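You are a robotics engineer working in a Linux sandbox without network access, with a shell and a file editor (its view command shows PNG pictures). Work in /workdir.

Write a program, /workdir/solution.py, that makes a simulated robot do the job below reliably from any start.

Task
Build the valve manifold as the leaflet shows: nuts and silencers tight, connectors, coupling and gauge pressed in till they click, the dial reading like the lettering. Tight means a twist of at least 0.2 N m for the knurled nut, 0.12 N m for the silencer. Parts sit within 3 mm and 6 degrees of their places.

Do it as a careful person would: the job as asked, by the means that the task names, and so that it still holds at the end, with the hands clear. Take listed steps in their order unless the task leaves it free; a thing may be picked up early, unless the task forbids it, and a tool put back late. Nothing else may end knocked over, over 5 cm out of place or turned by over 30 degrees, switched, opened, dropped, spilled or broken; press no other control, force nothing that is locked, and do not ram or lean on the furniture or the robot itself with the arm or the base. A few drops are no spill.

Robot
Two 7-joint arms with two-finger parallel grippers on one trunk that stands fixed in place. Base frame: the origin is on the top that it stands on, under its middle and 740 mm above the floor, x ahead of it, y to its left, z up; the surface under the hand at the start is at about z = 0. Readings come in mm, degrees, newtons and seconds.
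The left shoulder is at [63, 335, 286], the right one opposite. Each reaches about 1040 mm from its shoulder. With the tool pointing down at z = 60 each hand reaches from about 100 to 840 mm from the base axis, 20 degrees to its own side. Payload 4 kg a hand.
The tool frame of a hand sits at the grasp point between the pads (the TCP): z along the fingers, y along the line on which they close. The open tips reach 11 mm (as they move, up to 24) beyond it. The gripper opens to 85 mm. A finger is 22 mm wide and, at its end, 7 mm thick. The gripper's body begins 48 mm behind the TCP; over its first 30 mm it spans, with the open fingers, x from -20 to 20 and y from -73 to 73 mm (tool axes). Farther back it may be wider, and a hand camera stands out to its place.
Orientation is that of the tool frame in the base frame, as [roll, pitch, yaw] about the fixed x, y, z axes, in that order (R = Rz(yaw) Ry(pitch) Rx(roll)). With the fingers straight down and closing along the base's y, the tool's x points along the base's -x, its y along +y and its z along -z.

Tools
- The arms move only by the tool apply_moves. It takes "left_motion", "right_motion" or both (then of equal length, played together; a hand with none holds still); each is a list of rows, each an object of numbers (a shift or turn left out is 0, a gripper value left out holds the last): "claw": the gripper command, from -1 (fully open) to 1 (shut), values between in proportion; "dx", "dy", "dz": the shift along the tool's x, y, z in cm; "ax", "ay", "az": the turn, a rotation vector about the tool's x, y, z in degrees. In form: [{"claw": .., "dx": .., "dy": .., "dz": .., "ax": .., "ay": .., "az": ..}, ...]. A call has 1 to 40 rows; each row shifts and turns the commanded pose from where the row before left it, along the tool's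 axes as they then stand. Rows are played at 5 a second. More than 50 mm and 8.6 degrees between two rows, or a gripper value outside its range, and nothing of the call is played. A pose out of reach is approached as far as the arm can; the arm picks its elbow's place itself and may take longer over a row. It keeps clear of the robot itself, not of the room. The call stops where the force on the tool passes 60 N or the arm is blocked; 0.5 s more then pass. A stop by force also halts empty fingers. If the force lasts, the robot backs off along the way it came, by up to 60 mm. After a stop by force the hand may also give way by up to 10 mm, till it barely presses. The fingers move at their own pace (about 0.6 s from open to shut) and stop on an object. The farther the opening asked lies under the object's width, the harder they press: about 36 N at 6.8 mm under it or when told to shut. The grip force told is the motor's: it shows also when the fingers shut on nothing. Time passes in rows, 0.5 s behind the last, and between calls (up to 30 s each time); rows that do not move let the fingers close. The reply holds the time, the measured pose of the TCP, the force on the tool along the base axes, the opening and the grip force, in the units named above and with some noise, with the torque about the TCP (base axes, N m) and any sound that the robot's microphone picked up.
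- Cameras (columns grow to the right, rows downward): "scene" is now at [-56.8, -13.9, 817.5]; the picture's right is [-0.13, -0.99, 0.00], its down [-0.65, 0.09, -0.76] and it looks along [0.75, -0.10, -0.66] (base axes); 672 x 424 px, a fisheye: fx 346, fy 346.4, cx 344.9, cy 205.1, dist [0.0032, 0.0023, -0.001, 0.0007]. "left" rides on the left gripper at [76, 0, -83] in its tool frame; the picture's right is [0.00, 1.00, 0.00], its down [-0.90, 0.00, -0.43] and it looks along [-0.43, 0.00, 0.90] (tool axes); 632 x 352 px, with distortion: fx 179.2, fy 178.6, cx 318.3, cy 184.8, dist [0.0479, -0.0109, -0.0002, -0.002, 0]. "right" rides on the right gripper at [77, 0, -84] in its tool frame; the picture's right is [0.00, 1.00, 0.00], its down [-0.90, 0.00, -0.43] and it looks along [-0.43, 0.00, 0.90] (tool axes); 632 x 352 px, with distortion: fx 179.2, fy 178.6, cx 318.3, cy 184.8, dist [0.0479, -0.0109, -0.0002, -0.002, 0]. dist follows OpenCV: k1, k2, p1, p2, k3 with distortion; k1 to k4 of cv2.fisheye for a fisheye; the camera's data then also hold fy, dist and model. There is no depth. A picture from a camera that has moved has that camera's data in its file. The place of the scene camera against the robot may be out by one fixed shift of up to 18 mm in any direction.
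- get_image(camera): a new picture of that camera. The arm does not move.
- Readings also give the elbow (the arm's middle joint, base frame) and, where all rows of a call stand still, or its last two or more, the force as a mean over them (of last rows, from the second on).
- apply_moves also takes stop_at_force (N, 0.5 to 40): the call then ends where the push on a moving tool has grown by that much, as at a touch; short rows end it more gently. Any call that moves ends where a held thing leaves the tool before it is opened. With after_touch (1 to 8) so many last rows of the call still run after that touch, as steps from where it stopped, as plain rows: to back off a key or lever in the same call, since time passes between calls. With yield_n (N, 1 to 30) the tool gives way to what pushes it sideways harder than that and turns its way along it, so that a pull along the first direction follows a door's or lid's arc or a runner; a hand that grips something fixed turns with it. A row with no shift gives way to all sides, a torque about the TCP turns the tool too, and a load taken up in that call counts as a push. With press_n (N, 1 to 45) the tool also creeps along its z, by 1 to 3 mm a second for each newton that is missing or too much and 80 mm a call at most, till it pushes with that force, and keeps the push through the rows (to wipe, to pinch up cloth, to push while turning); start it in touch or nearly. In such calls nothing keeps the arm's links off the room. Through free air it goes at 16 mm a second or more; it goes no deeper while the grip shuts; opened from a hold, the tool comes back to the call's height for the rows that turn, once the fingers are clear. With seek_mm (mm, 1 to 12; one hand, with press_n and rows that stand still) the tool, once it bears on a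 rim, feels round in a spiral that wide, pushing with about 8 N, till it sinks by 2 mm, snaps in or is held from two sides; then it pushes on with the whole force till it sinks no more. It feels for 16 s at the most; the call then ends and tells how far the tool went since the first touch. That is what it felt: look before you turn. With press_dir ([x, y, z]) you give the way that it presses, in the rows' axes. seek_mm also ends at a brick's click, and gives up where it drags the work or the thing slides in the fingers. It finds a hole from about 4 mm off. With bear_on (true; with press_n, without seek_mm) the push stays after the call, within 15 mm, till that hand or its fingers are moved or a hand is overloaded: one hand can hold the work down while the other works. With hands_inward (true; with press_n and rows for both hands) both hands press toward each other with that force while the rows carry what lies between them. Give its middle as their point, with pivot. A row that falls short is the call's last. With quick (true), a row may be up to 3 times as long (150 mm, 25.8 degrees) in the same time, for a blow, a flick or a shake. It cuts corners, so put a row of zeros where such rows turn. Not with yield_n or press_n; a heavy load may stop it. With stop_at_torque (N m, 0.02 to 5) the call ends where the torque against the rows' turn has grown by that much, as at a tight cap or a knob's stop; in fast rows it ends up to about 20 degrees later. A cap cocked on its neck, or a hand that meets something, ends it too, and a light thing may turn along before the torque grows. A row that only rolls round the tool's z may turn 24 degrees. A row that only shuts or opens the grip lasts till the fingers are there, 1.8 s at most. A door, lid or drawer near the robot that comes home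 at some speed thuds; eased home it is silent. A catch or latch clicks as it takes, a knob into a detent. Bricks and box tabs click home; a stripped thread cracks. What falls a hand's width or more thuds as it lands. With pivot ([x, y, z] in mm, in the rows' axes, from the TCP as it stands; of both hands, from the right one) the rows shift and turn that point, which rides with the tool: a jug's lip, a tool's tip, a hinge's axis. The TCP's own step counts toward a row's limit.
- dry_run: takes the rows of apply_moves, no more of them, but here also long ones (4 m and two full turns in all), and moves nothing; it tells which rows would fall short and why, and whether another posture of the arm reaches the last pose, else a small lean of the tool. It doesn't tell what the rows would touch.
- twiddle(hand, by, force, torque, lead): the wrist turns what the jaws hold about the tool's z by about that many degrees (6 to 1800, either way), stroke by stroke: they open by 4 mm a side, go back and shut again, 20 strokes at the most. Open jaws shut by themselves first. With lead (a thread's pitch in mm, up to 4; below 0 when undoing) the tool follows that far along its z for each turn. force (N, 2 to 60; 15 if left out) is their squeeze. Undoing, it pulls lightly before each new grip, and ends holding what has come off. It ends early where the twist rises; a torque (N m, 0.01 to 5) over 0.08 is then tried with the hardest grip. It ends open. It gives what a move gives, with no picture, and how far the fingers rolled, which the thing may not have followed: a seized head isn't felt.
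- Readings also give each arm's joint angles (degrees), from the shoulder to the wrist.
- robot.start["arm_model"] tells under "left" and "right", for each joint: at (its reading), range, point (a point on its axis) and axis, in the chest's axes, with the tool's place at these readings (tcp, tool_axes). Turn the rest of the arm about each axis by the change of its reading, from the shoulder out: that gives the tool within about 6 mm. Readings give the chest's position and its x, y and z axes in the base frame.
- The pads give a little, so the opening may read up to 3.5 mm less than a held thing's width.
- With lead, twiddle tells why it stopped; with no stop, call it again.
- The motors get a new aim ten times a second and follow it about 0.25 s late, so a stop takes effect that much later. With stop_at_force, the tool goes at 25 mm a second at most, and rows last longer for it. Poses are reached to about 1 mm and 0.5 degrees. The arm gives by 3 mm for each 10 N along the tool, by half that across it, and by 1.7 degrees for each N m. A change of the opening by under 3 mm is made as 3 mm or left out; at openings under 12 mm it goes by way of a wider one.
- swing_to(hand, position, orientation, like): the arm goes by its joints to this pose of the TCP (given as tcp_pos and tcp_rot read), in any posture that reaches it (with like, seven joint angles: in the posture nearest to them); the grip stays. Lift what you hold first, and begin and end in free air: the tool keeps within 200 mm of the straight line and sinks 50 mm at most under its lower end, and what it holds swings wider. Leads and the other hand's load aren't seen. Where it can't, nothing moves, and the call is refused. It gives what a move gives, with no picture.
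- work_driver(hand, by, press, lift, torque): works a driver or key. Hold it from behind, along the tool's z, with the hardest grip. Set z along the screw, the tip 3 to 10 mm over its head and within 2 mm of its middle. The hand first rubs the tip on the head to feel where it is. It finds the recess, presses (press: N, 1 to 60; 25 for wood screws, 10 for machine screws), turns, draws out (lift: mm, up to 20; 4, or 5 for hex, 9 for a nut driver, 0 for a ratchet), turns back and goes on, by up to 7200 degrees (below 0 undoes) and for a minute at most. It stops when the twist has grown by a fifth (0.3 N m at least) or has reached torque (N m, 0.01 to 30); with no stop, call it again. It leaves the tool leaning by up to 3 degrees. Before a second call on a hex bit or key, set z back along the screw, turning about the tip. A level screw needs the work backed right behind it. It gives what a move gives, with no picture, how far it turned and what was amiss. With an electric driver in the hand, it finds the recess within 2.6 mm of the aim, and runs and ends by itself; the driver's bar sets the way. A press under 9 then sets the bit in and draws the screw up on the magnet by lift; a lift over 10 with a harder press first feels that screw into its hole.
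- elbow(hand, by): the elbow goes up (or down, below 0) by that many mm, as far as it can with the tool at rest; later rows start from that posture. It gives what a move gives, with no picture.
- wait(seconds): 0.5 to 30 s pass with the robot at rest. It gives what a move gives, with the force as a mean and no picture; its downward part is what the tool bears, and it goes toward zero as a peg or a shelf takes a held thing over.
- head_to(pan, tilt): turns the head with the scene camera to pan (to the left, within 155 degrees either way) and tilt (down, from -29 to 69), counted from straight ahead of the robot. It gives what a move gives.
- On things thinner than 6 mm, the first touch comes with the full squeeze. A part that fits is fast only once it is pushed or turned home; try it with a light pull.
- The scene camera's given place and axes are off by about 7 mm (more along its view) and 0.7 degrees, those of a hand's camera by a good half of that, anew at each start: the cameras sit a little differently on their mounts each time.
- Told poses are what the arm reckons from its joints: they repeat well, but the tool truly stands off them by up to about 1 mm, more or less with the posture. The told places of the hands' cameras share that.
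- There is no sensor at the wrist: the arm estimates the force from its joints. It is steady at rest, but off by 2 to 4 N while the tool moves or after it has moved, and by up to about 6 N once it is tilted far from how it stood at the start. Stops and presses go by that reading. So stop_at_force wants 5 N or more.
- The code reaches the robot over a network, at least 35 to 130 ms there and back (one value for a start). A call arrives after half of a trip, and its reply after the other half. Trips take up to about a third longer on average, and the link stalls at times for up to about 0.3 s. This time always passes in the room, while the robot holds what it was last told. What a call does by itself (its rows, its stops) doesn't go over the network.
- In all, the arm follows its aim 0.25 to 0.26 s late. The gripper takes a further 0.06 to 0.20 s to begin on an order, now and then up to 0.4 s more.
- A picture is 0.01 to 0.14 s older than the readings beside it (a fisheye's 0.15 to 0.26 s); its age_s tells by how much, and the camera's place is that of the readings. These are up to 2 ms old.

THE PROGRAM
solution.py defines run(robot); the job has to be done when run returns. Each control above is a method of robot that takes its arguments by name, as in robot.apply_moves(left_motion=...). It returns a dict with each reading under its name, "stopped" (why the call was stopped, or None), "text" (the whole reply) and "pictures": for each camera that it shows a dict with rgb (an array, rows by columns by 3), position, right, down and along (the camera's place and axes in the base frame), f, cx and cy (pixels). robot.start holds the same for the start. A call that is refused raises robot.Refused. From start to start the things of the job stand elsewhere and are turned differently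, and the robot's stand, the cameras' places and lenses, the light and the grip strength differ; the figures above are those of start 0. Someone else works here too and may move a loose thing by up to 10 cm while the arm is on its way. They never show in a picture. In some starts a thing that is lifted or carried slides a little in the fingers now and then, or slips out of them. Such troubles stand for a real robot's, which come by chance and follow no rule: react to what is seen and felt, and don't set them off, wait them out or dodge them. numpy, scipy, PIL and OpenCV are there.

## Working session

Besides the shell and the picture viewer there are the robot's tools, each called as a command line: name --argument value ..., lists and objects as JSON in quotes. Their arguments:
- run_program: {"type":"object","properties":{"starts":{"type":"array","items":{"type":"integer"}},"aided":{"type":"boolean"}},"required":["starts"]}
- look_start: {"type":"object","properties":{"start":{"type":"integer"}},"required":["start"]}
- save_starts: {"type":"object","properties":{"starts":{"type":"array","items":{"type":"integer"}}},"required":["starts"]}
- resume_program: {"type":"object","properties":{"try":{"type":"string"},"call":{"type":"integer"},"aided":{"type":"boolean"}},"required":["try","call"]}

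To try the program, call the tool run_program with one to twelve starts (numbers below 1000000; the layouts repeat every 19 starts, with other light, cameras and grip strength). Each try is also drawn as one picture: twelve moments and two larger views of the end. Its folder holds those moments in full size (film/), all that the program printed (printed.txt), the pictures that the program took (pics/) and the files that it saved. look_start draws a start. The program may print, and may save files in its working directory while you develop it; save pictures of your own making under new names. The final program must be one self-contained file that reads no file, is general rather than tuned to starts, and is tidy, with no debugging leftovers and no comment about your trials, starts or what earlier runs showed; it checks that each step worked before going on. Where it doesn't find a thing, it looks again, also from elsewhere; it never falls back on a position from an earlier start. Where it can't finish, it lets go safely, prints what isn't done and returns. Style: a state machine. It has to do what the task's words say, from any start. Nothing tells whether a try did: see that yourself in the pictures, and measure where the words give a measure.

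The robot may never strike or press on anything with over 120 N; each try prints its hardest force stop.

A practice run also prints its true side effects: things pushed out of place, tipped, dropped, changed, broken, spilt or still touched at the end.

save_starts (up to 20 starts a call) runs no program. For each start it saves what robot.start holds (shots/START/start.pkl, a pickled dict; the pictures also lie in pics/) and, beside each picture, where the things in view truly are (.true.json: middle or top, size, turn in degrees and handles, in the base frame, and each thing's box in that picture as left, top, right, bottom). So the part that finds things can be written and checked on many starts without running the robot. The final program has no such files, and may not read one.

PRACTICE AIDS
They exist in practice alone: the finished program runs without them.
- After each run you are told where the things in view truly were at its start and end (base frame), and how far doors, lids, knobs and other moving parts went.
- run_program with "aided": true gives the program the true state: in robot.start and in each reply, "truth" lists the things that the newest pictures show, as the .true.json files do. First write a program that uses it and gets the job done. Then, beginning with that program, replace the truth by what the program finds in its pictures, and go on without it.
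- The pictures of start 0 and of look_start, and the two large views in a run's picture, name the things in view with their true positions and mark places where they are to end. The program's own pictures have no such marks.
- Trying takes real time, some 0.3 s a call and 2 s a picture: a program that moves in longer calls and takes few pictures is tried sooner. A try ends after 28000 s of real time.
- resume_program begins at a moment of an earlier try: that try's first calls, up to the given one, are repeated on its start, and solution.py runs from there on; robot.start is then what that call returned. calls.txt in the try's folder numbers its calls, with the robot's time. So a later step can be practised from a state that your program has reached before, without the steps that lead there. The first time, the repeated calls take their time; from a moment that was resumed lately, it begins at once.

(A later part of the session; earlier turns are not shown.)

```bash
cd /workdir && cat src/i_planner.py src/g_sight.py
```

```text
# ---------------------------------------------------------------------------
# Holds, and the choice of one that serves to take a part up and to put it down
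# ---------------------------------------------------------------------------

OPENINGS = ((14, 0), (10, 6), (7, 14))
DEPTHS = (-7, -4, -1.5, .5, 2.5, 4.5, 6.5, 8.5, 10.5, 13, 16)
SIDESTEPS = (0, 3.5, -3.5, 7, -7, 10, -10)
ARM_CHANGE = 30.


class Hold:
    """The tool's pose in a part's frame; a straight hold has the tool's z down the part's axis."""

    def __init__(self, shape, tool, width, cost=0., is_straight=False):
        self.shape, self.tool, self.width, self.cost, self.is_straight = shape, tool, width, cost, is_straight
        self.lean = math.degrees(math.acos(min(max(-tool[2, 2], -1.), 1.)))

    def is_possible(self):
        return self.shape.distance(carry(self.tool, finger_points(round(self.width + 8)))).min() > 1

    def at(self, tool):
        """The same grip with the tool elsewhere on the part."""
        off_axis = math.hypot(*carry(tool, (0, 0, tip_reach(self.width) - 4))[:2])
        is_straight = self.is_straight and off_axis < 2.5 and abs(tool[2, 2]) > .99
        return Hold(self.shape, tool, self.width, self.cost, is_straight)

    def load(self):
        """Balls, in the tool frame, that hold the fingers and the part."""
        part = [(*carry(inverse(self.tool), solid.middle), .8 * solid.radius) for solid in self.shape.solids]
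        return np.r_[finger_balls(round(self.width)), part]


@functools.lru_cache(maxsize=None)
def holds_of(kind):
    holds = []
    for grip in kind.grips:
        axis, middle = np.eye(3)[grip.axis], (grip.low + grip.high) / 2
        face = np.array(list(itertools.product(np.linspace(-.47, .47, 11), repeat=3))) * (grip.high - grip.low)
        face = np.unique(face * (1 - axis), axis=0)
        angles = range(0, 360, 15)
        if kind.is_round:
            angles = [0] if grip.axis == 2 else [*range(0, 181, 15), 4]
        options = []
        for sign, angle in itertools.product((1, -1), angles):
            z = rotation(angle * axis) @ (RIGHT if grip.axis == 2 else BOTTOM)
            R = np.c_[np.cross(sign * axis, z), sign * axis, z]
            x, _, along = (face @ R).T
            for side, tip in itertools.product(SIDESTEPS, along.max() - vec(*DEPTHS)):
                covered = (np.abs(x - side) < PAD_HALF - 1.5) & (along < tip - .5) & (along > tip - PAD_LENGTH + 4)
                if covered.any():
                    lever = np.linalg.norm(middle + face[covered].mean(0) - kind.shape.middle)
                    cost = grip.cost + .5 * abs(side) + .4 * lever + 25 * (angle == 4)
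                    cost += 2 * max(along[covered].min() + 6 - tip, 0)
                    tool = pose(middle + R @ vec(side, 0, tip - tip_reach(grip.width)), R)
                    options.append((covered.mean(), tool, cost, grip.axis != 2 and angle < 5 and side == 0))
        most = max(share for share, *_ in options)
        holds += [Hold(kind.shape, tool, grip.width, cost + 30 * (1 - share / most), is_straight)
                  for share, tool, cost, is_straight in options if share > .25 * most]
    return holds


class Stance:
    """A hold at a pose of the part, with the ways for the empty and the loaded hand and the free roll of the tool."""

    def __init__(self, place, T, hold, opening, empty, loaded, arc):
        self.place, self.pose, self.hold, self.tool = place, T, hold, T @ hold.tool
        self.opening, self.empty, self.loaded, self.arc = opening, empty, loaded, arc


class Stances:
    """A table of costs for holds at options (place, pose, cost); guessed at first, and worked out on demand."""

    def __init__(self, space, holds, options, turning=False):
        self.space, self.holds, self.options, self.turning, self.known = space, holds, options, turning, {}
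        tools = np.array([T for _, T, _ in options]) @ np.array([hold.tool for hold in holds])[:, None]
        lean = np.degrees(np.arccos(np.clip(-tools[..., 2, 2], -1, 1)))
        slant = np.degrees(np.arcsin(np.minimum(np.abs(tools[..., 2, 1]), 1)))
        reach = np.linalg.norm(tools[..., :3, 3] - WRIST * tools[..., :3, 2] - SHOULDERS[space.arm], axis=-1)
        width, tip = np.array([[hold.width, tip_reach(hold.width)] for hold in holds]).T[..., None]
        lowest = (tools[..., 2, 3] + tip * tools[..., 2, 2] - PAD_HALF * np.abs(tools[..., 2, 0])
                  - (width / 2 + 7) * np.abs(tools[..., 2, 1]))
        lowest -= [space.level(T[:3, 3]) if place.depth else 0. for place, T, _ in options]
        costs = (.2 * lean + .5 * np.maximum(lean - 45, 0) + slant + .15 * np.maximum(np.abs(reach - 480) - 180, 0)
                 + [cost for _, _, cost in options])
        self.costs = np.where((lean < 69) & (slant < 31) & (reach > 251) & (reach < 727) & (lowest > 0), costs, np.inf)

    def settle(self, h):
        """The cost and the stance for the cheapest option of a hold; None if it has just turned out impossible."""
        k = self.costs[h].argmin()
        if (h, k) not in self.known:
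            cost, self.known[h, k] = self.examine(self.holds[h], *self.options[k][:2])
            self.costs[h, k] += cost
        return self.known[h, k] and (self.costs[h, k], self.known[h, k])

    def examine(self, hold, place, T):
        tool, space, impossible = T @ hold.tool, self.space, (np.inf, None)
        under = space.room(tool, hold.width, 0.) if joints_for(space.arm, tool) is not None else 0.
        joints = under > (1.8 if self.turning else .3) and hold.is_possible and space.postures([tool])
        if not joints:
            return impossible
        cost, opening = min((cost + 10 * (ROOM - room), hold.width + play) if room > .4 else (np.inf, 0)
                            for play, cost in OPENINGS if hold.width + play < FULL_OPENING
                            for room in [space.room(tool, hold.width + play)])
        if not opening or space.room(tool, opening, 0.) < .2:
            return impossible
        arc = space.free_arc(tool, hold.width + 8) if self.turning else (0, FULL_STROKE)
        if arc[1] < 48:
            return impossible
        directions = along_pads(tool)
        fingers, part = carry(tool, finger_points(round(hold.width))), carry(T, hold.shape.points)
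        empty = space.way(tool, carry(tool, finger_points(round(opening))), directions, 0.)
        if place.depth:
            loaded = empty and space.way(tool, fingers, [UP], place.depth, part[:, 2].min())
        else:
            loaded = empty and space.way(tool, np.r_[fingers, part], [UP] + directions, 0.)
        if not loaded or not space.reaches(empty.joints):
            return impossible
        cost += 3 * max(2.5 - under, 0) + .8 * (25 - space.arm_clearance(joints, limit=25.))
        cost += (FULL_STROKE - arc[1] + arc[0]) / 6 + 10 * sum(1 - way.direction[2] for way in (empty, loaded))
        return cost + .02 * travel(empty.joints, space.joints), Stance(place, T, hold, opening, empty, loaded, arc)


def cheapest(tables, limit=np.inf):
    """The cost of the best hold that serves in all the tables, and its stance in each; None if over the limit."""
    own = np.array([hold.cost for hold in tables[0].holds])
    best, patience, totals = None, 6000, own + sum(table.costs.min(1) for table in tables)
    while patience and totals.min() < limit:
        h = totals.argmin()
        settled = list(itertools.takewhile(bool, (table.settle(h) for table in tables)))
        totals[h] = own[h] + sum(table.costs[h].min() for table in tables)
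        if len(settled) == len(tables):
            costs, stances = zip(*settled)
            if own[h] + sum(costs) < limit:
                limit, patience = own[h] + sum(costs), min(patience, 30 if tables[-1].turning else 150)
                best = (limit, *stances)
        patience -= 1
    return best


class Move:
    """One arm takes a part up at one stance and puts it down at another; with no opening it drags the part."""

    def __init__(self, arm, cost, take, put):
        self.arm, self.cost, self.take, self.put = arm, cost, take, put


class Planner:
    """Plans the next move of a part toward one of the seats. A source is a place with the part's pose there."""

    def __init__(self, bench, spaces, kind, seats):
        self.bench, self.spaces, self.kind, self.seats = bench, spaces, kind, seats

    def best(self, stage, sources, limit=np.inf):
        """The best move of a stage with any arm; the first arm is preferred."""
        move = None
        for extra, arm in zip((0., ARM_CHANGE), self.spaces):
            plan = stage(self, arm, sources, limit - extra)
            if plan:
                move = Move(arm, plan[0] + extra, *plan[1:])
                limit = move.cost
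        return move

    def taking(self, arm, holds, sources, twins=None):
        twins = twins or self.kind.twins
        options = [(place, T @ twin, 10. * (twin[2, 2] < 0)) for place, T in sources for twin in twins]
        return Stances(self.spaces[arm], holds, options)

    def putting(self, arm, holds, places):
        """Stances at the places; a gauge on its seat has to read one way, and a guided part may fall a little."""
        options, kind = [], self.kind
        for place in places:
            rolls = ROLLS if kind.is_round and place not in GAUGES.seats else [HERE]
            drops = (0., 3.5) if place.depth and (place in kind.pockets or kind is SEALS) else [0.]
            options += [(place, moved(self.bench.pose(place), drop * UP) @ roll, 4 * drop)
                        for roll in rolls for drop in drops]
        turning = bool(kind.thread) and places[0] in kind.seats and holds[0].is_straight
        return Stances(self.spaces[arm], holds, options, turning)

    def seating(self, arm, holds, sources, limit):
        twins = None
        if self.kind is GAUGES:
            holds = [hold for hold in holds if unit(carry(hold.tool, CAMERA) - DIAL * UP)[2] > .4]
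            holds, twins = [hold.at(roll @ hold.tool) for hold in holds for roll in ROLLS], [HERE]
        return cheapest([self.taking(arm, holds, sources, twins), self.putting(arm, holds, self.seats)], limit)

    def to_seat(self, arm, sources, limit):
        fastened = self.kind.thread or self.kind.clicks
        return self.seating(arm, [h for h in holds_of(self.kind) if h.is_straight or not fastened], sources, limit)

    def to_seat_leaning(self, arm, sources, limit):
        most = 31 if self.kind.clicks else 61 if self.kind.thread else 0
        holds = [hold for hold in holds_of(self.kind) if not hold.is_straight and hold.lean < most]
        return self.seating(arm, holds, sources, limit) if holds else None

    def in_place(self, arm, sources, limit):
        """A new grip on a part that stands on its seat, for fastening it."""
        place, _ = sources[0]
        holds = [hold for hold in holds_of(self.kind) if hold.is_straight or self.kind.clicks and hold.lean < 31]
        if self.kind is GAUGES:
            holds = [hold.at(roll @ hold.tool) for hold in holds for roll in ROLLS]
        plan = cheapest([self.putting(arm, holds, [place])], limit)
        return plan and (*plan, plan[1])

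    def to_pocket(self, arm, sources, limit):
        holds, pockets = holds_of(self.kind), [pocket for pocket in self.kind.pockets if self.is_clear(arm, pocket)]
        if not pockets or sources[0][0] in self.kind.pockets:
            return None
        return cheapest([self.taking(arm, holds, sources), self.putting(arm, holds, pockets)], limit)

    def to_rest(self, arm, sources, limit):
        """To a rest on the table from which the part goes on well."""
        holds, best = holds_of(self.kind), None
        taking = self.taking(arm, holds, sources)
        for up in self.kind.rests if np.isfinite(taking.costs).any() else []:
            rests = self.rests(arm, up)
            for _ in range(4):
                if not rests or not cheapest([taking, self.putting(arm, holds, rests)], limit):
                    break
                onward = [(rest, rest.local) for rest in rests]
                onward = self.best(Planner.to_seat, onward, limit) or self.best(Planner.to_pocket, onward, limit)
                if not onward:
                    break
                plan = cheapest([taking, self.putting(arm, holds, [onward.take.place])], limit - onward.cost)
                if plan:
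                    limit = plan[0] + onward.cost
                    best = (limit, *plan[1:])
                    break
                rests.remove(onward.take.place)
        return best

    def to_the_open(self, arm, sources, limit):
        holds, rests = holds_of(self.kind), [rest for up in self.kind.rests for rest in self.rests(arm, up)]
        rests = [rest for rest in rests if gap(rest.local, sources[0][1])[0] > 60]
        return rests and cheapest([self.taking(arm, holds, sources), self.putting(arm, holds, rests)], limit)

    def by_dragging(self, arm, sources, limit):
        """Shut fingers bear on a part that can't be gripped, and draw it away from what it lies against."""
        (place, T), space, shape = sources[0], self.spaces[arm], self.kind.shape
        skin, points = carry(T, shape.skin[0]), carry(T, shape.points) + ROOM * UP
        top, least = skin[skin[:, 2] > skin[:, 2].max() - 1.5].mean(0), space.clearance(as_balls(points), 1.) - 1
        options = []
        for by in (carry(turn(2, a), (45, 0, 0)) for a in range(0, 360, 20)):
            if all(space.clearance(as_balls(points + share * by), least) >= least for share in (.1, .2, .4, .7, 1)):
                cost = 3 * (40 - space.clearance(as_balls(points + by), 40., -100.))
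                options += [(cost + abs(pitch), by, down(yaw, pitch))
                            for yaw in range(0, 360, 30) for pitch in (0, -15, -30, -45, 15, 30)]
        for cost, by, tool in sorted(options, key=lambda option: option[0]) if not place.depth else []:
            tips = carry(tool, finger_points(0))
            tool = moved(tool, top - tips[tips[:, 2] < tips[:, 2].min() + .5].mean(0))
            if cost < limit and all(space.room(moved(tool, share * by), 0, 0.) > .8 for share in (0, .3, .6, 1)):
                hold, ends = Hold(shape, inverse(T) @ tool, 0.), (tool, moved(tool, by))
                ways = [space.way(end, carry(end, finger_points(0)), along_pads(end), 0.) for end in ends]
                if all(ways) and space.postures(ends):
                    return (cost, *(Stance(place, end @ inverse(hold.tool), hold, 0., way, way, None)
                                    for end, way in zip(ends, ways)))
        return None

    def place_for(self, arm, hold, in_pocket):
        """A stance for a part that is held already: at a seat if that can be, else at a pocket or on the table."""
        unturned = Hold(hold.shape, hold.tool, hold.width)
        choices = [(hold, self.seats), (unturned, self.seats * (hold.lean < 35 or not self.kind.clicks)),
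                   (hold, [pocket for pocket in self.kind.pockets if in_pocket and self.is_clear(arm, pocket)]),
                   (hold, [rest for up in self.kind.rests for rest in self.rests(arm, up)])]
        for held, places in choices[not hold.is_straight:]:
            plan = places and cheapest([self.putting(arm, [held], places)])
            if plan:
                return plan[1]
        return None

    def is_clear(self, arm, place):
        """Whether nothing lies in the way of a part at this place."""
        points = carry(self.bench.pose(place), self.kind.shape.points) + (place.depth + 4) * UP
        return self.bench.is_free(place) and self.spaces[arm].clearance(as_balls(points), 2.) >= 2

    def rests(self, arm, up):
        return [Place(None, moved(self.kind.lying(up, yaw), spot))
                for spot in self.open_spots(arm) for yaw in range(0, 360, 30)]

    def open_spots(self, arm):
        """Points of the table between the fixtures and the robot that have much room around them."""
        corners = [carry(self.bench.places[f], f.corners) for f in (*WORK, LEAFLET)]
        hull = cv2.convexHull(np.concatenate(corners + [TRUNK.corners])[:, :2].astype(np.float32))
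        spots, chosen = [], []
        for x, y in itertools.product(range(120, 800, 20), range(-700, 700, 20)):
            reach = math.hypot(x - SHOULDERS[arm][0], y - SHOULDERS[arm][1])
            if 220 < reach < 640 and cv2.pointPolygonTest(hull, (x, y), True) > 40:
                room = self.spaces[arm].clearance(vec((x, y, 10, 0)), 110., -200.)
                away = np.linalg.norm(self.bench.pose(self.kind.pockets[0])[:2, 3] - (x, y))
                spots.append((room - .05 * abs(reach - 420) - .04 * away, room, vec(x, y, 0)))
        for _, room, spot in sorted(spots, key=lambda spot: -spot[0]):
            if room > 45 and all(np.linalg.norm(spot - other) > 100 for other in chosen):
                chosen.append(spot)
        return chosen[:2]


STAGES = (Planner.to_seat, Planner.to_pocket, Planner.to_seat_leaning, Planner.to_rest, Planner.to_the_open,
          Planner.by_dragging)


# ---------------------------------------------------------------------------
# Recognising a part
# ---------------------------------------------------------------------------

CUBE = np.array(list(itertools.product((-1., 1.), repeat=3)))
REST_BONUS = .25
# The gauge's needle and the ticks of its scale, as angle and radius; each point comes with two blank ones beside it.
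DIAL_INK = [(225, r) for r in np.arange(-1, 9, .5)] + [(225 - 13.5 * k, 15.5) for k in range(21)]
DIAL_PRINT = np.array([carry(turn(2, a), [(r, side, DIAL) for side in (0, -1.8, 1.8)]) for a, r in DIAL_INK])


def on_level(mm, degrees):
    """The expected error of a pose that can only shift and turn on its level."""
    return mm, mm, .05, .02, .02, degrees


def anyhow(mm, degrees):
    return mm, mm, mm, degrees, degrees, degrees


class Sighting:
    """A pose of a part, with how well the colours (about -3 to 3) and the edges (0 to 1) bear it out."""

    def __init__(self, T, colour, match, merit):
        self.pose, self.colour, self.match, self.merit = T, colour, match, merit
        self.score = colour + 5 * match
        self.is_sure = colour > -.6 and match > .35 and self.score > 2.6


class Spot:
    """The pictures that show a place among known bodies, for judging which part lies there and how."""

    def __init__(self, kind, point, views, bodies):
        self.kind, self.point, self.bodies, self.obstacles = kind, point, bodies, Obstacles(bodies)
        probes = point + 9 * CUBE + (0, 0, 4)
        views = [view for view in views if view.within(view.project(point[None]), 8)[0]
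                 and hidden(view.eye, probes, bodies + view.hands()).mean() < .7]
        self.views = sorted(views, key=lambda view: np.linalg.norm(view.eye - point))[:4]
        around = point + (kind.shape.radius + 36) * CUBE
        self.backdrops = [Backdrop(view, bodies, around, telling=kind.telling) for view in self.views]
        scales = [view.focal[0] / np.linalg.norm(view.eye - point) for view in self.views]
        self.size = max(kind.shape.skin[2].sum() / 4 * np.square(scales).sum(), 1.)

    def merit(self, T):
        """Evidence of the colours, less a penalty if the part would float or sink into something."""
        touch = self.obstacles.clearance(as_balls(carry(T, self.kind.shape.points)), 10.)
        return support(self.backdrops, self.kind.shape, T)[0] / self.size - .15 * max(abs(touch) - 1.5, 0.)

    def judge(self, T, sigma, reaches=(4, 3, 2.5, 2, 1.5, 1.5)):
        fit, = refine([Fit(self.kind.shape, T, sigma)], self.views, self.bodies, reaches)
        total, count = support(self.backdrops, self.kind.shape, fit.pose)
        match = fit.match * min(fit.seen / 25, 1.)
        return Sighting(fit.pose, total / max(count, self.size / 4), match, self.merit(fit.pose) + match)

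    def identify(self, *rivals):
        """The likeliest pose: at rest on the table or a fixture, or leaning; or that of a rival sighting."""
        kind, guesses = self.kind, []
        for level in {0., self.obstacles.level(self.point)}:
            for poses in kind.ways_to_lie(12, level):
                poses = [moved(T, (*self.point[:2], 0)) for T in poses]
                guesses += best_poses(self.backdrops, kind.shape, poses, 16, 2)[:3]
        guesses.sort(key=lambda T: -self.merit(T) - REST_BONUS * kind.rests_at(T))
        found = sorted((self.judge(T, on_level(3, 8)) for T in guesses[:10]), key=lambda sighting: -sighting.merit)
        if found[0].merit > .3:
            other = [s for s in found if angle_between(s.pose[2, :3], found[0].pose[2, :3]) > 20][:1]
            found += [self.judge(climb(self.merit, s.pose, kind.shape.middle, ((2.5, 10), (1.2, 5))), anyhow(2, 6))
                      for s in found[:1] + other if s.merit > found[0].merit - .6]
        return functools.reduce(self.likelier, [*found, *rivals])

    def likelier(self, *pair):
        """The likelier of two sightings; the pins help to tell the sides of a block apart."""
        first, second = (sighting.merit + REST_BONUS * self.kind.rests_at(sighting.pose) for sighting in pair)
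        if self.kind.decoy is not None and abs(first - second) < .7:
            poses = [sighting.pose for sighting in pair]
            first += .025 * np.mean([pins_lead(view, self.kind.shape, poses, self.bodies) for view in self.views])
        return pair[int(second > first)]


def pins_lead(view, shape, poses, bodies):
    """By how much more a shape's pins stand out from their surroundings in the first of two poses than in the second.

    A spot of deep blue is a hole in a valve body, not a pin.
    """
    pixels = np.concatenate([view.project(carry(T, shape.corners)) for T in poses])
    low, high = (pixels.min(0) - 6).astype(int), (pixels.max(0) + 7).astype(int)
    if not view.within(np.array([low, high]), 0).all():
        return 0.
    y, x = np.mgrid[low[1]:high[1], low[0]:high[0]]
    rays, masks = view.rays(np.c_[x.ravel(), y.ravel()]), []
    for T in poses:
        t, index = shape.entry(carry(inverse(T), view.eye), rays @ T[:3, :3])
        mask = np.isfinite(t) & np.array([solid.radius < 5.5 for solid in shape.solids])[index]
        mask[mask] = ~hidden(view.eye, view.eye + rays[mask] * t[mask, None], bodies + view.hands()[:len(ARMS)])
        masks.append(np.uint8(mask.reshape(x.shape)))
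    scale = view.focal[0] / np.linalg.norm(view.eye - carry(poses[0], shape.middle))
    apart = cv2.distanceTransform(1 - (masks[0] | masks[1]), cv2.DIST_L2, 3)
    around = np.argwhere((apart > 1.2 + .5 * scale) & (apart < 3.5 + 1.5 * scale))
    colours, lead = shades(view)[y, x] * (1, 1.5, .35), 0.
    for sign, own, rival in ((1, *masks), (-1, *masks[::-1])):
        for pixel in np.argwhere(own > cv2.dilate(rival, np.ones((3, 3)))):
            near = around[np.argsort(np.linalg.norm(around - pixel, axis=1))[:40]]
            contrast = np.percentile(np.linalg.norm(colours[tuple(near.T)] - colours[tuple(pixel)], axis=1), 15)
            unlike_blue = (colours[tuple(pixel)][0] + 1.15) / .1
            lead += sign * np.clip(min(contrast / .09 - 1, unlike_blue), -1, 1.5)
    return lead / scale ** 2 * min(scale, 1.5)


def dial_turn(views, poses):
    """How far a gauge is turned from its pose in each view, by needle and scale; None if they aren't seen."""
    turns, centres = np.arange(-180, 180), np.mgrid[-1.5:1.6:.5, -1.5:1.6:.5, :1].reshape(3, -1).T
    points = np.array([carry(turn(2, a), DIAL_PRINT) for a in turns]) + centres[:, None, None, None]
    profile = np.zeros(len(turns))
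    for view, T in zip(views, poses):
        if unit(view.eye - carry(T, (0, 0, DIAL))) @ T[:3, 2] > .3:
            tones = sample(view.tones[..., 1:].mean(-1), view.project(carry(T, points)))
            profile += np.clip(tones[..., 1:].min(-1) - tones[..., 0], -.3, 1.2).mean(-1).max(0)
    return float(turns[profile.argmax()]) if profile.max() > .4 else None
```

```bash
cd /workdir && cat tmp/s.py tmp/lg.sh; cat tmp/n3.py; ls runs | tail -20
```

```text
exec(open('/workdir/tmp/dev.py').read())
INV={v:k for k,v in NAMES.items()}; INV['wall']=WALL
def rundir(r): return glob.glob(f'/workdir/runs/{r}*')[0]
def shots(r):
    S=pickle.load(open(rundir(r)+'/shots.pkl','rb')); V=[]
    class L:
        def __len__(s): return len(S)
        def __getitem__(s,i):
            if isinstance(i,slice): return [s[k] for k in range(*i.indices(len(S)))]
            d=S[i]
            if 'v' not in d: v=mkview(d,dict(d['mounts'])); v.tag=d['tag']; v.raw=d; v.number=i; d['v']=v
            return d['v']
    return L()
def bench_of(v):
    b=Bench(); P=v.raw['bench']; b.places={INV[k]:T for k,T in P['places'].items()}
    for k,pl,local,home,*rest in P['parts']:
        kind=KINDS[k]; p=Part(kind,pl and (kind.seats if pl[0]=='seat' else kind.pockets)[pl[1]],local); p.is_home=home; b.parts.append(p)
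    return b
def share(V,mounts=None):
    m=dict(mounts or V[-1].mounts)
    for v in V: v.mounts=m
    return V
def shown(v,b=None,sc=1.5,box=None,extra=(),**k):
    b=b or bench_of(v); return overlay(v,[x for x in b.bodies() if x[0] not in (WALL,)]+list(extra),sc,box,**k)
def around(v,p,r=50):
    px=v.project(np.asarray(p)+r*CUBE*(1,1,.6)); c=v.project(np.asarray(p,float)[None])[0]; h=max(np.abs(px-c).max()*.75,20)
    a=np.clip(c-h,0,[v.columns-10,v.rows-10]).astype(int); b=np.clip(c+h,10,[v.columns,v.rows]).astype(int); return (a[0],a[1],b[0],b[1])
class FakeRig:
    def __init__(s,v): s.v=v; s.readings=v.raw; s.mounts=v.mounts
    tool=Rig.tool; joints=Rig.joints; width=Rig.width; limbs=Rig.limbs
def crew(v,b=None):
    p=Pilot(FakeRig(v),b or bench_of(v)); p.arm=v.camera; p.margin=18.; d=v.raw
    if d['hold']: p.hold=Hold(KINDS[d['kind']].shape,*d['hold'])
    return p,Scout(p)
def dst(s):
    t = s.tool
    return f"lean{angle_between(t[:3,2],-UP):.0f}{'^' if t[2,0]>0 else 'v'} sl{math.degrees(math.asin(abs(t[2,1]))):.0f} op{s.opening-s.hold.width:.0f} arc{s.arc} at{s.pose[:3,3].round()}"
#!/bin/sh
# lg.sh run [from] [to]  compact log
awk -v a=${2:-0} -v b=${3:-99999} '/^\[/{t=substr($1,2)+0} t>=a&&t<=b' /workdir/runs/$1*/log.txt | sed -e 's/ *look #\([0-9]*\) .*/#\1/' -e 's/stopped in row [0-9]* ([a-z]* hand): //' -e 's/apply_moves //' -e 's/the force on the tool changed.* heard/force heard/' -e 's/  */ /g' -e 's/\[ /[/g' -e "s/{'by': [^}]*}//g" -e 's/ stop:None//' -e 's/ heard:None//' -e "s/{'stop_at_force': 7.0} //" -e 's/ F\[[^]]*\]//' -e 's/ nominal [0-9.]*//' -e 's/ arc(0, 168)//g' -e 's/-0\. /0 /g; s/-0\.\]/0]/g' | grep -v '^ refit [a-z]* m0.[89][0-9] d\[-*0[.0-9]* -*0[.0-9]* -*0[.0-9]* *\]' | awk '/^\[/{if(l)print l; l=$1" "$3; next} {l=l"|"$0} END{print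 l}' | grep -v '^\[[0-9]*s \(lift\|choose\)$' | cut -c1-${W:-330}
exec(open('/workdir/tmp/s.py').read())
S=shots('029_start203'); ims=[];lab=[]
for i in [28,29,30,31,32,33,37,38,39,42,103,104]:
    v=S[i]; 
    ts=[t for t in v.raw['truth'] if 'centre' in t and 'silencer' in str(t)]
    ref=(252,29,40) if i<39 else v.tools[v.camera][:3,3]
    t=min(ts,key=lambda t:np.linalg.norm(np.array(t['centre'])-ref)); print(i,t['centre'],t['tilt'])
    ims.append(overlay(v,[],250,around(v,np.array(t['centre']),40),dots=False,gain=1.1)); lab.append(f'{i}')
tile(ims,6,labels=lab)
025_start89
025_start90
025_start91
025_start92
026_start100
026_start93
026_start94
026_start95
027_start101
027_start96
027_start97
027_start99
028_start115
028_start116
028_start118
028_start98
029_start200
029_start201
029_start202
029_start203
```

```bash
cd /workdir && W=260 tmp/lg.sh 029_start203 200 1700
```

```text
[203s release| add silencer p[233.3 -251.7 13.3] yaw-30.0 tilt102.0 loose|#20
[208s choose| PLAN left c71 w23 pocket | lean57^ sl0 op14 at[233. -252. 13.] | lean45v sl0 op14 at[252. 29. 25.] cpu4
[208s approach|#21| part c2.1 m0.96 [0.7 -0.3 1.2 0 0.5 0.1]|#22| part c2.4 m0.94 [0.3 0 0.2 0 -0.9 -0.2]
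[219s grasp| feel short-0.9 miss[0. 0.1] | grip 22.3
[228s carry|#23| hold [1.4 0.5 0.5 0.3 -0.1 0 ] | refit tings m0.84 d[1. 1.2 -0.2]
[237s insert|#24| hold [0.2 0.2 0. -0.1 0. 0. ] | refit tings m0.75 d[-0.4 -0.3 0.2]| feel short-0.2 miss[0.2 0.4] h-2.4
[244s release| add silencer p[252.4 28.1 21.9] yaw-30.0 tilt0.0 placed|#25
[248s verify| standing silencer c2.5 m0.88 [0.1 0.1 -0.1 -0.1 0 0. ]| -> standing
[248s choose| PLAN left c21 w23 seat | lean0^ sl0 op14 at[253. 28. 22.] | lean0^ sl0 op14 arc[-72, 48] at[480. 174. 28.] cpu2
[248s approach|#26| part c2.0 m0.76 [0.2 0.1 0 0. 0 -0.1]|#27| part c2.1 m0.80 [0.1 0.2 0 0. 0 -0.1]
[257s grasp| feel short-0.3 miss[0. -0.6] | grip 22.3
[262s lift| grip 0.0|!! Setback in carry: INJECTED drop of silencer at [253. 28.3 156.6]
[268s recover
[268s search|#28|#29| add silencer p[252.6 28.8 22. ] yaw-135.0 tilt0.3 placed
[280s choose| PLAN left c24 w23 seat | lean0^ sl0 op14 at[253. 29. 22.] | lean0^ sl0 op14 arc[-72, 48] at[480. 174. 28.] cpu2
[280s approach|#30| part c1.6 m0.55 [-0.4 0.7 0 0 0 0 ]|#31| part c1.1 m0.52 [0 0.4 0 0. 0. 0. ]
[288s grasp| c141 z61.7 w36.8 stop:force | feel short13.1 miss[0.1 -0.2] |!! Setback in grasp: the fingers have missed the silencer
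[292s recover
[294s examine|#32|#33| add silencer p[252. 29.9 21.8] yaw-135.1 tilt0.3 placed
[305s choose| PLAN left c35 w23 seat | lean0^ sl0 op14 at[252. 30. 22.] | lean0^ sl0 op14 arc[-72, 48] at[480. 174. 28.] cpu2
[305s approach|#34| part c0.4 m0.31 [0.2 -0.8 0. 0 0. 0.1]
[310s examine|#35|#36| add silencer p[252.4 29.6 21.7] yaw-135.1 tilt0.1 placed
[320s choose| PLAN left c36 w23 seat | lean0^ sl0 op14 at[252. 30. 22.] | lean0^ sl0 op14 arc[-72, 48] at[480. 174. 28.] cpu2
[320s approach|#37| part c0.6 m0.60 [-0.2 0.3 0. 0 0. 0 ]|#38| part c0.4 m0.53 [0.1 -0.6 0 0 0. -0.1]
[329s grasp| feel short-0.8 miss[-0.2 -0.5] | grip 24.0
[338s carry|#39| hold None 
[343s rethink
[343s carry|#40| hold None 
[346s rethink
[346s carry|#41| hold None 
[349s insert|#42| hold None | feel short1.7 miss[0. 0.1] h-0.2
[355s tighten| c190 twiddle  z51.9 w35.5 | c192 twiddle  z52.0 w0.0 stop:the jaws are shut, and hold nothing 
[366s release| add silencer p[479.7 174.4 28. ] yaw35.8 tilt0.0 placed|#43
[372s verify| standing silencer None|#44|#45| standing silencer None| -> lost
[382s search|#46|#47| identify silencer c1.9 m0.93 M3.09 p[460.3 162.4 40.3] yaw-144.4 tilt102.7| identify silencer c0.2 m0.13 M0.27 p[483.6 247.8 34.6] yaw-155.8 tilt155.0| add silencer p[460.3 162.4 40.3] yaw-144.4 tilt102.7 loose
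[394s examine|#48|#49| identify silencer c1.9 m0.91 M3.09 p[460.7 162.5 41.4] yaw-143.3 tilt102.0| add silencer p[460.7 162.5 41.4] yaw-143.3 tilt102.0 loose
[407s choose| PLAN left c97 w23 table | lean3^ sl0 op14 at[461. 162. 41.] | lean15^ sl15 op14 at[233. -252. 13.] cpu35
[407s approach|#50| part c2.3 m0.96 [-0.2 0 0. 0. 0.6 0.1]|#51| part c2.4 m0.93 [0 0. 0 0 0.4 0.1]
[447s grasp| feel short-0.6 miss[-0.4 0.3] | grip 22.3
[456s carry|#52| hold [-0.3 -0.3 -0.1 0.1 0.1 0 ] 
[462s insert|#53| hold [0.1 -0.5 0.1 0 0.2 0. ] | feel short2.2 miss[-0.1 -0.7] h-0.2
[468s release| add silencer p[233.3 -251.7 13.3] yaw-26.8 tilt102.0 loose|#54
[474s choose| PLAN left c70 w23 pocket | lean42v sl0 op14 at[233. -252. 13.] | lean60^ sl0 op14 at[295. 72. 25.] cpu2
[474s approach|#55| part c1.2 m0.53 [-0.2 -0.2 0.8 0 -1.6 -0.3]| identify silencer c2.4 m0.89 M3.39 p[227.5 -247.5 12.8] yaw139.1 tilt102.2
[484s choose| PLAN left c86 w23 pocket | lean57^ sl6 op14 at[227. -247. 13.] | lean45v sl0 op14 at[252. 30. 25.] cpu2
[484s approach|#56| part c2.4 m0.92 [0.1 -0.2 0.7 -0.1 -0.7 -0.1]|#57| part c2.2 m0.84 [0.1 -0.1 0.3 0. 0.4 0.1]
[501s grasp| feel short-0.3 miss[-0.1 0.3] | grip 22.8
[510s carry| REFUSED swing_to it found no way there; nothing moved|#58| hold [1.1 -0.6 0.4 -0.5 -0.3 0. ] 
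[520s insert|#59| hold [-0.2 -0.1 -0.1 0.2 0 0 ] | refit tings m0.78 d[-0.1 0.1 0 ]| feel short0.1 miss[0.1 -0.5] h-1.5
[526s release| add silencer p[253.1 30. 22. ] yaw150.1 tilt0.0 placed|#60
[531s verify| refit tings m0.75 d[0 0.2 0. ]| standing silencer c2.5 m0.86 [-0.4 0.1 0.2 0 -0.1 0. ]| -> standing
[531s choose| PLAN left c37 w23 seat | lean0v sl0 op14 at[253. 30. 22.] | lean0^ sl0 op14 arc[-48, 72] at[350. 354. 28.] cpu2
[531s approach|#61| part c2.0 m0.74 [-0.1 0.1 0 0. 0 0 ]|#62| part c2.1 m0.76 [0.1 -0.1 0. 0. 0 -0.2]
[542s grasp| feel short0.1 miss[-0.1 0.2] | grip 22.8
[552s carry|#63| hold [0.1 0.6 0.1 0.3 -0.7 0 ] 
[562s insert|#64| hold [0.6 -0.1 0.1 0.4 0.4 0. ] | c300 z60.1 w22.8 stop:force | feel short7.3 miss[-0.3 0.3] h5.5
[568s tighten| c331 twiddle  z55.1 w34.4 | c333 twiddle  z54.6 w34.4 | c335 twiddle  z55.0 w34.4 | c337 twiddle  z54.6 w34.4 stop:the twist at the wrist rose to the torque asked for 
[680s release| add silencer p[349.8 354. 28.1] yaw-144.2 tilt0.0 placed|#65
[686s verify| standing silencer c1.1 m0.84 [0.1 -0.2 0.1 -0.1 -0.2 0. ]| -> HOME
[686s choose| PLAN left c167 w44 table | lean32^ sl12 op14 at[390. 45. 13.] | lean19^ sl12 op14 at[233. -252. 13.] cpu18
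[686s approach|#66| part c2.3 m0.97 [-0.4 0.7 -0.2 -0.3 -0.1 -0.1]|#67| part c2.4 m0.94 [-0.1 0.2 -0.1 0.3 0.2 0.1]
[712s grasp| feel short-0.4 miss[-0.4 -0.6] | grip 43.9
[722s carry|#68| hold [-0.2 0.3 -0.1 -0.1 0.1 0 ] 
[736s insert|#69| hold [-0.1 0.1 -0.1 -0.1 0.1 -0.1] | feel short3.1 miss[0.2 -0.5] h1.7
[743s release| add silencer p[233.3 -251.7 13.3] yaw-67.8 tilt102.0 loose|#70
[748s choose| PLAN left c71 w23 pocket | lean42v sl0 op14 at[233. -252. 13.] | lean60^ sl0 op14 at[296. 72. 25.] cpu2
[748s approach|#71| part c2.4 m0.86 [1.7 -0.3 1.3 0 -1.1 -0.2]|#72| part c2.0 m0.84 [0.2 0. 0 0. -0.6 -0.1]
[759s grasp| feel short-0.4 miss[-0.7 0. ] | grip 22.3
[764s lift| c384 {} z147.2 w0.0 stop:the held thing left the tool; the comman heard:thud |!! Setback in lift: the held thing left the tool; the commanded pose is now the measured one
[768s recover
[768s search|#73|#74| identify silencer c2.3 m0.88 M3.05 p[199.3 -229.6 13.3] yaw-10.2 tilt102.0| identify silencer c0.9 m0.12 M0.74 p[205. -91.8 34.6] yaw-108.1 tilt155.0| identify silencer c0.9 m0.17 M0.78 p[264.7 -117. 35.8] yaw-113.9 tilt169.1| add silence
[781s examine|#75|#76| identify silencer c2.1 m0.90 M2.89 p[199.3 -229.5 13.3] yaw-9.4 tilt102.0| add silencer p[199.3 -229.5 13.3] yaw-9.4 tilt102.0 loose
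[796s choose| PLAN right c151 w23 table | lean15v sl15 op14 at[199. -230. 13.] | lean3v sl0 op14 at[312. -247. 13.] cpu14
[796s approach|#77| seek plate m0.47 d[-1.1 6.1 0.7]|#78|#79|#80| calibrate n4 [-3.6 -2.2 13.9 0.2 -0.2 0. ]| adjust [-3. -2.4 13.4 0.2 -0.4 0.1]|#81| part c2.1 m0.83 [-1.6 -0.4 0. 0 0.1 0. ]|#82| part c1.9 m0.86 [0. 0 0.1 0. -0.1 0 ]
[866s grasp| feel short0.4 miss[0.1 0.6] | grip 22.8
[875s carry|#83| hold [-1. -0.5 -0.4 0.2 0.2 0. ] 
[882s insert|#84| hold [0.3 -0.1 0.1 0 0.1 0 ] | c435 z32.1 w22.8 stop:force | feel short2.2 miss[0.3 0. ] h0.3
[890s release| add silencer p[311.7 -246.7 13.3] yaw60.0 tilt102.0 loose|#85
[894s choose| PLAN left c107 w23 pocket | lean42v sl0 op14 at[312. -247. 13.] | lean60^ sl0 op14 at[296. 73. 25.] cpu2
[894s approach|#86| part c1.3 m0.48 [0.6 -0.1 0.4 0 -1.3 -0.3]| identify silencer c2.6 m0.86 M3.53 p[313.5 -240.2 12.7] yaw-111.1 tilt101.6
[911s choose| PLAN left c98 w23 table | lean27v sl5 op14 at[314. -240. 13.] | lean27v sl0 op14 at[233. -252. 13.] cpu9
[911s approach|#87| part c2.8 m0.98 [-0.3 0.2 -0.7 0 -0.5 -0.1]|#88| part c2.6 m0.85 [0.2 0. -0.3 0. 0.4 0.1]
[927s grasp| feel short0.0 miss[-0.3 -0.1] | grip 22.8
[932s lift| c458 {} z74.7 w0.0 stop:the held thing left the tool; the comman |!! Setback in lift: the held thing left the tool; the commanded pose is now the measured one
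[935s recover
[936s search|#89|#90| identify silencer c2.2 m0.83 M2.51 p[279.3 -227.9 35.3] yaw154.2 tilt177.2| identify silencer c0.3 m0.13 M0.37 p[299.1 -105.4 34.6] yaw107.5 tilt155.0| identify silencer c0.7 m0.03 M0.47 p[177. -132.7 36.3] yaw-122.1 tilt159.5| add silenc
[947s examine|#91|#92| identify silencer c2.1 m0.85 M2.48 p[279.5 -228.4 35.3] yaw159.7 tilt177.9| add silencer p[279.5 -228.4 35.3] yaw159.7 tilt177.9 loose
[958s choose| PLAN left c25 w23 table | lean47^ sl1 op14 at[280. -228. 35.] | lean33v sl0 op14 at[347. -160. 13.] cpu45
[958s approach|#93| part c2.7 m0.85 [-0.3 0.6 0. 0. 0.1 0 ]|#94| part c2.8 m0.84 [0.3 -0.2 0.1 0.9 0.7 0. ]
[996s grasp| feel short-0.1 miss[-0.5 -0.2] | grip 22.8
[1005s carry| REFUSED swing_to it found no way there; nothing moved|#95| hold [1.1 -0.1 0.3 0. 0.3 0 ] 
[1015s insert|#96| hold [0.2 0.4 0 0.1 0.7 0. ] | feel short1.5 miss[0. -0.1] h-0.7
[1022s release| add silencer p[346.5 -160. 13.3] yaw-90.0 tilt102.0 loose|#97
[1027s choose| PLAN right c117 w23 table | lean12^ sl0 op14 at[347. -160. 13.] | lean12^ sl0 op14 at[392. -153. 13.] cpu13
[1027s approach|#98| part c2.4 m0.89 [-0.7 -0.3 1.3 0 1.2 0.3]|#99| part c2.2 m0.90 [-0.2 -0.1 0.6 0 0 0 ]
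[1062s grasp| feel short0.0 miss[-0.1 -0.1] | grip 22.3
[1072s carry|#100| hold [0.8 0 0. 0 0.8 0. ] 
[1081s insert|#101| hold [0.2 -0.1 -0.1 0 0.6 0. ] | c526 z30.4 w22.3 stop:force | feel short1.9 miss[0.1 0 ] h0.1
[1088s release| add silencer p[391.7 -153.3 13.3] yaw120.0 tilt102.0 loose|#102
[1093s choose| PLAN right c88 w23 table | lean12^ sl0 op14 at[392. -153. 13.] | lean12^ sl0 op14 at[293. -252. 13.] cpu5
[1093s approach|#103| part c2.2 m0.90 [-0.6 0. 0 0 0.4 0.1]|#104| part c2.1 m0.86 [-0.6 0. 0 0 0.5 0.1]
[1103s grasp| feel short-0.5 miss[0.5 0.1] | grip 22.3
[1108s lift| c542 {'stop_at_force': 20} z71.0 w0.0 stop:the held thing left the tool; the comma |!! Setback in lift: the held thing left the tool; the commanded pose is now the measured one
[1110s recover
[1112s search|#105|#106| identify silencer c2.2 m0.93 M3.01 p[407.9 -147.9 13.3] yaw-64.7 tilt102.0| identify silencer c1.5 m0.08 M1.10 p[389.1 -42.6 36.5] yaw175.0 tilt170.1| identify silencer c1.4 m0.15 M1.09 p[366.8 -97.5 36.7] yaw175.2 tilt175.2| add silen
[1124s examine|#107|#108| identify silencer c2.4 m0.88 M3.10 p[408.5 -148.8 13.3] yaw-67.0 tilt102.0| add silencer p[408.5 -148.8 13.3] yaw-67.0 tilt102.0 loose
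[1137s choose| PLAN right c91 w23 table | lean12v sl0 op14 at[408. -149. 13.] | lean12v sl0 op14 at[293. -252. 13.] cpu7
[1137s approach|#109| part c2.4 m0.87 [0.3 0 0.2 0 0.3 0.1]|#110| part c2.0 m0.81 [0.4 0. -0.1 0 -0.6 -0.1]
[1160s grasp| feel short-0.5 miss[-0.1 -0.7] | grip 22.8
[1164s lift| c571 {'stop_at_force': 20} z74.8 w0.0 stop:the held thing left the tool; the comm |!! Setback in lift: the held thing left the tool; the commanded pose is now the measured one
[1167s recover
[1169s search|#111|#112| identify silencer c2.2 m0.88 M2.94 p[412.1 -147.5 13.3] yaw-77.6 tilt102.0| identify silencer c1.0 m0.20 M0.84 p[387.4 -91.4 33.6] yaw-125.9 tilt155.1| identify silencer c1.0 m0.16 M0.82 p[386.4 -95.6 37. ] yaw-170.1 tilt169.9| add sil
[1182s finish|!! Not done: 1 x silencer|!! Not done: 3 x seal plate|!! Not done: 3 x valve body|!! Not done: 3 x coil|!! Not done: 3 x knurled nut|!! Not done: 3 x connector|!! Not done: 1 x gauge|!! Not done: 1 x coupling|END 1188.0
```

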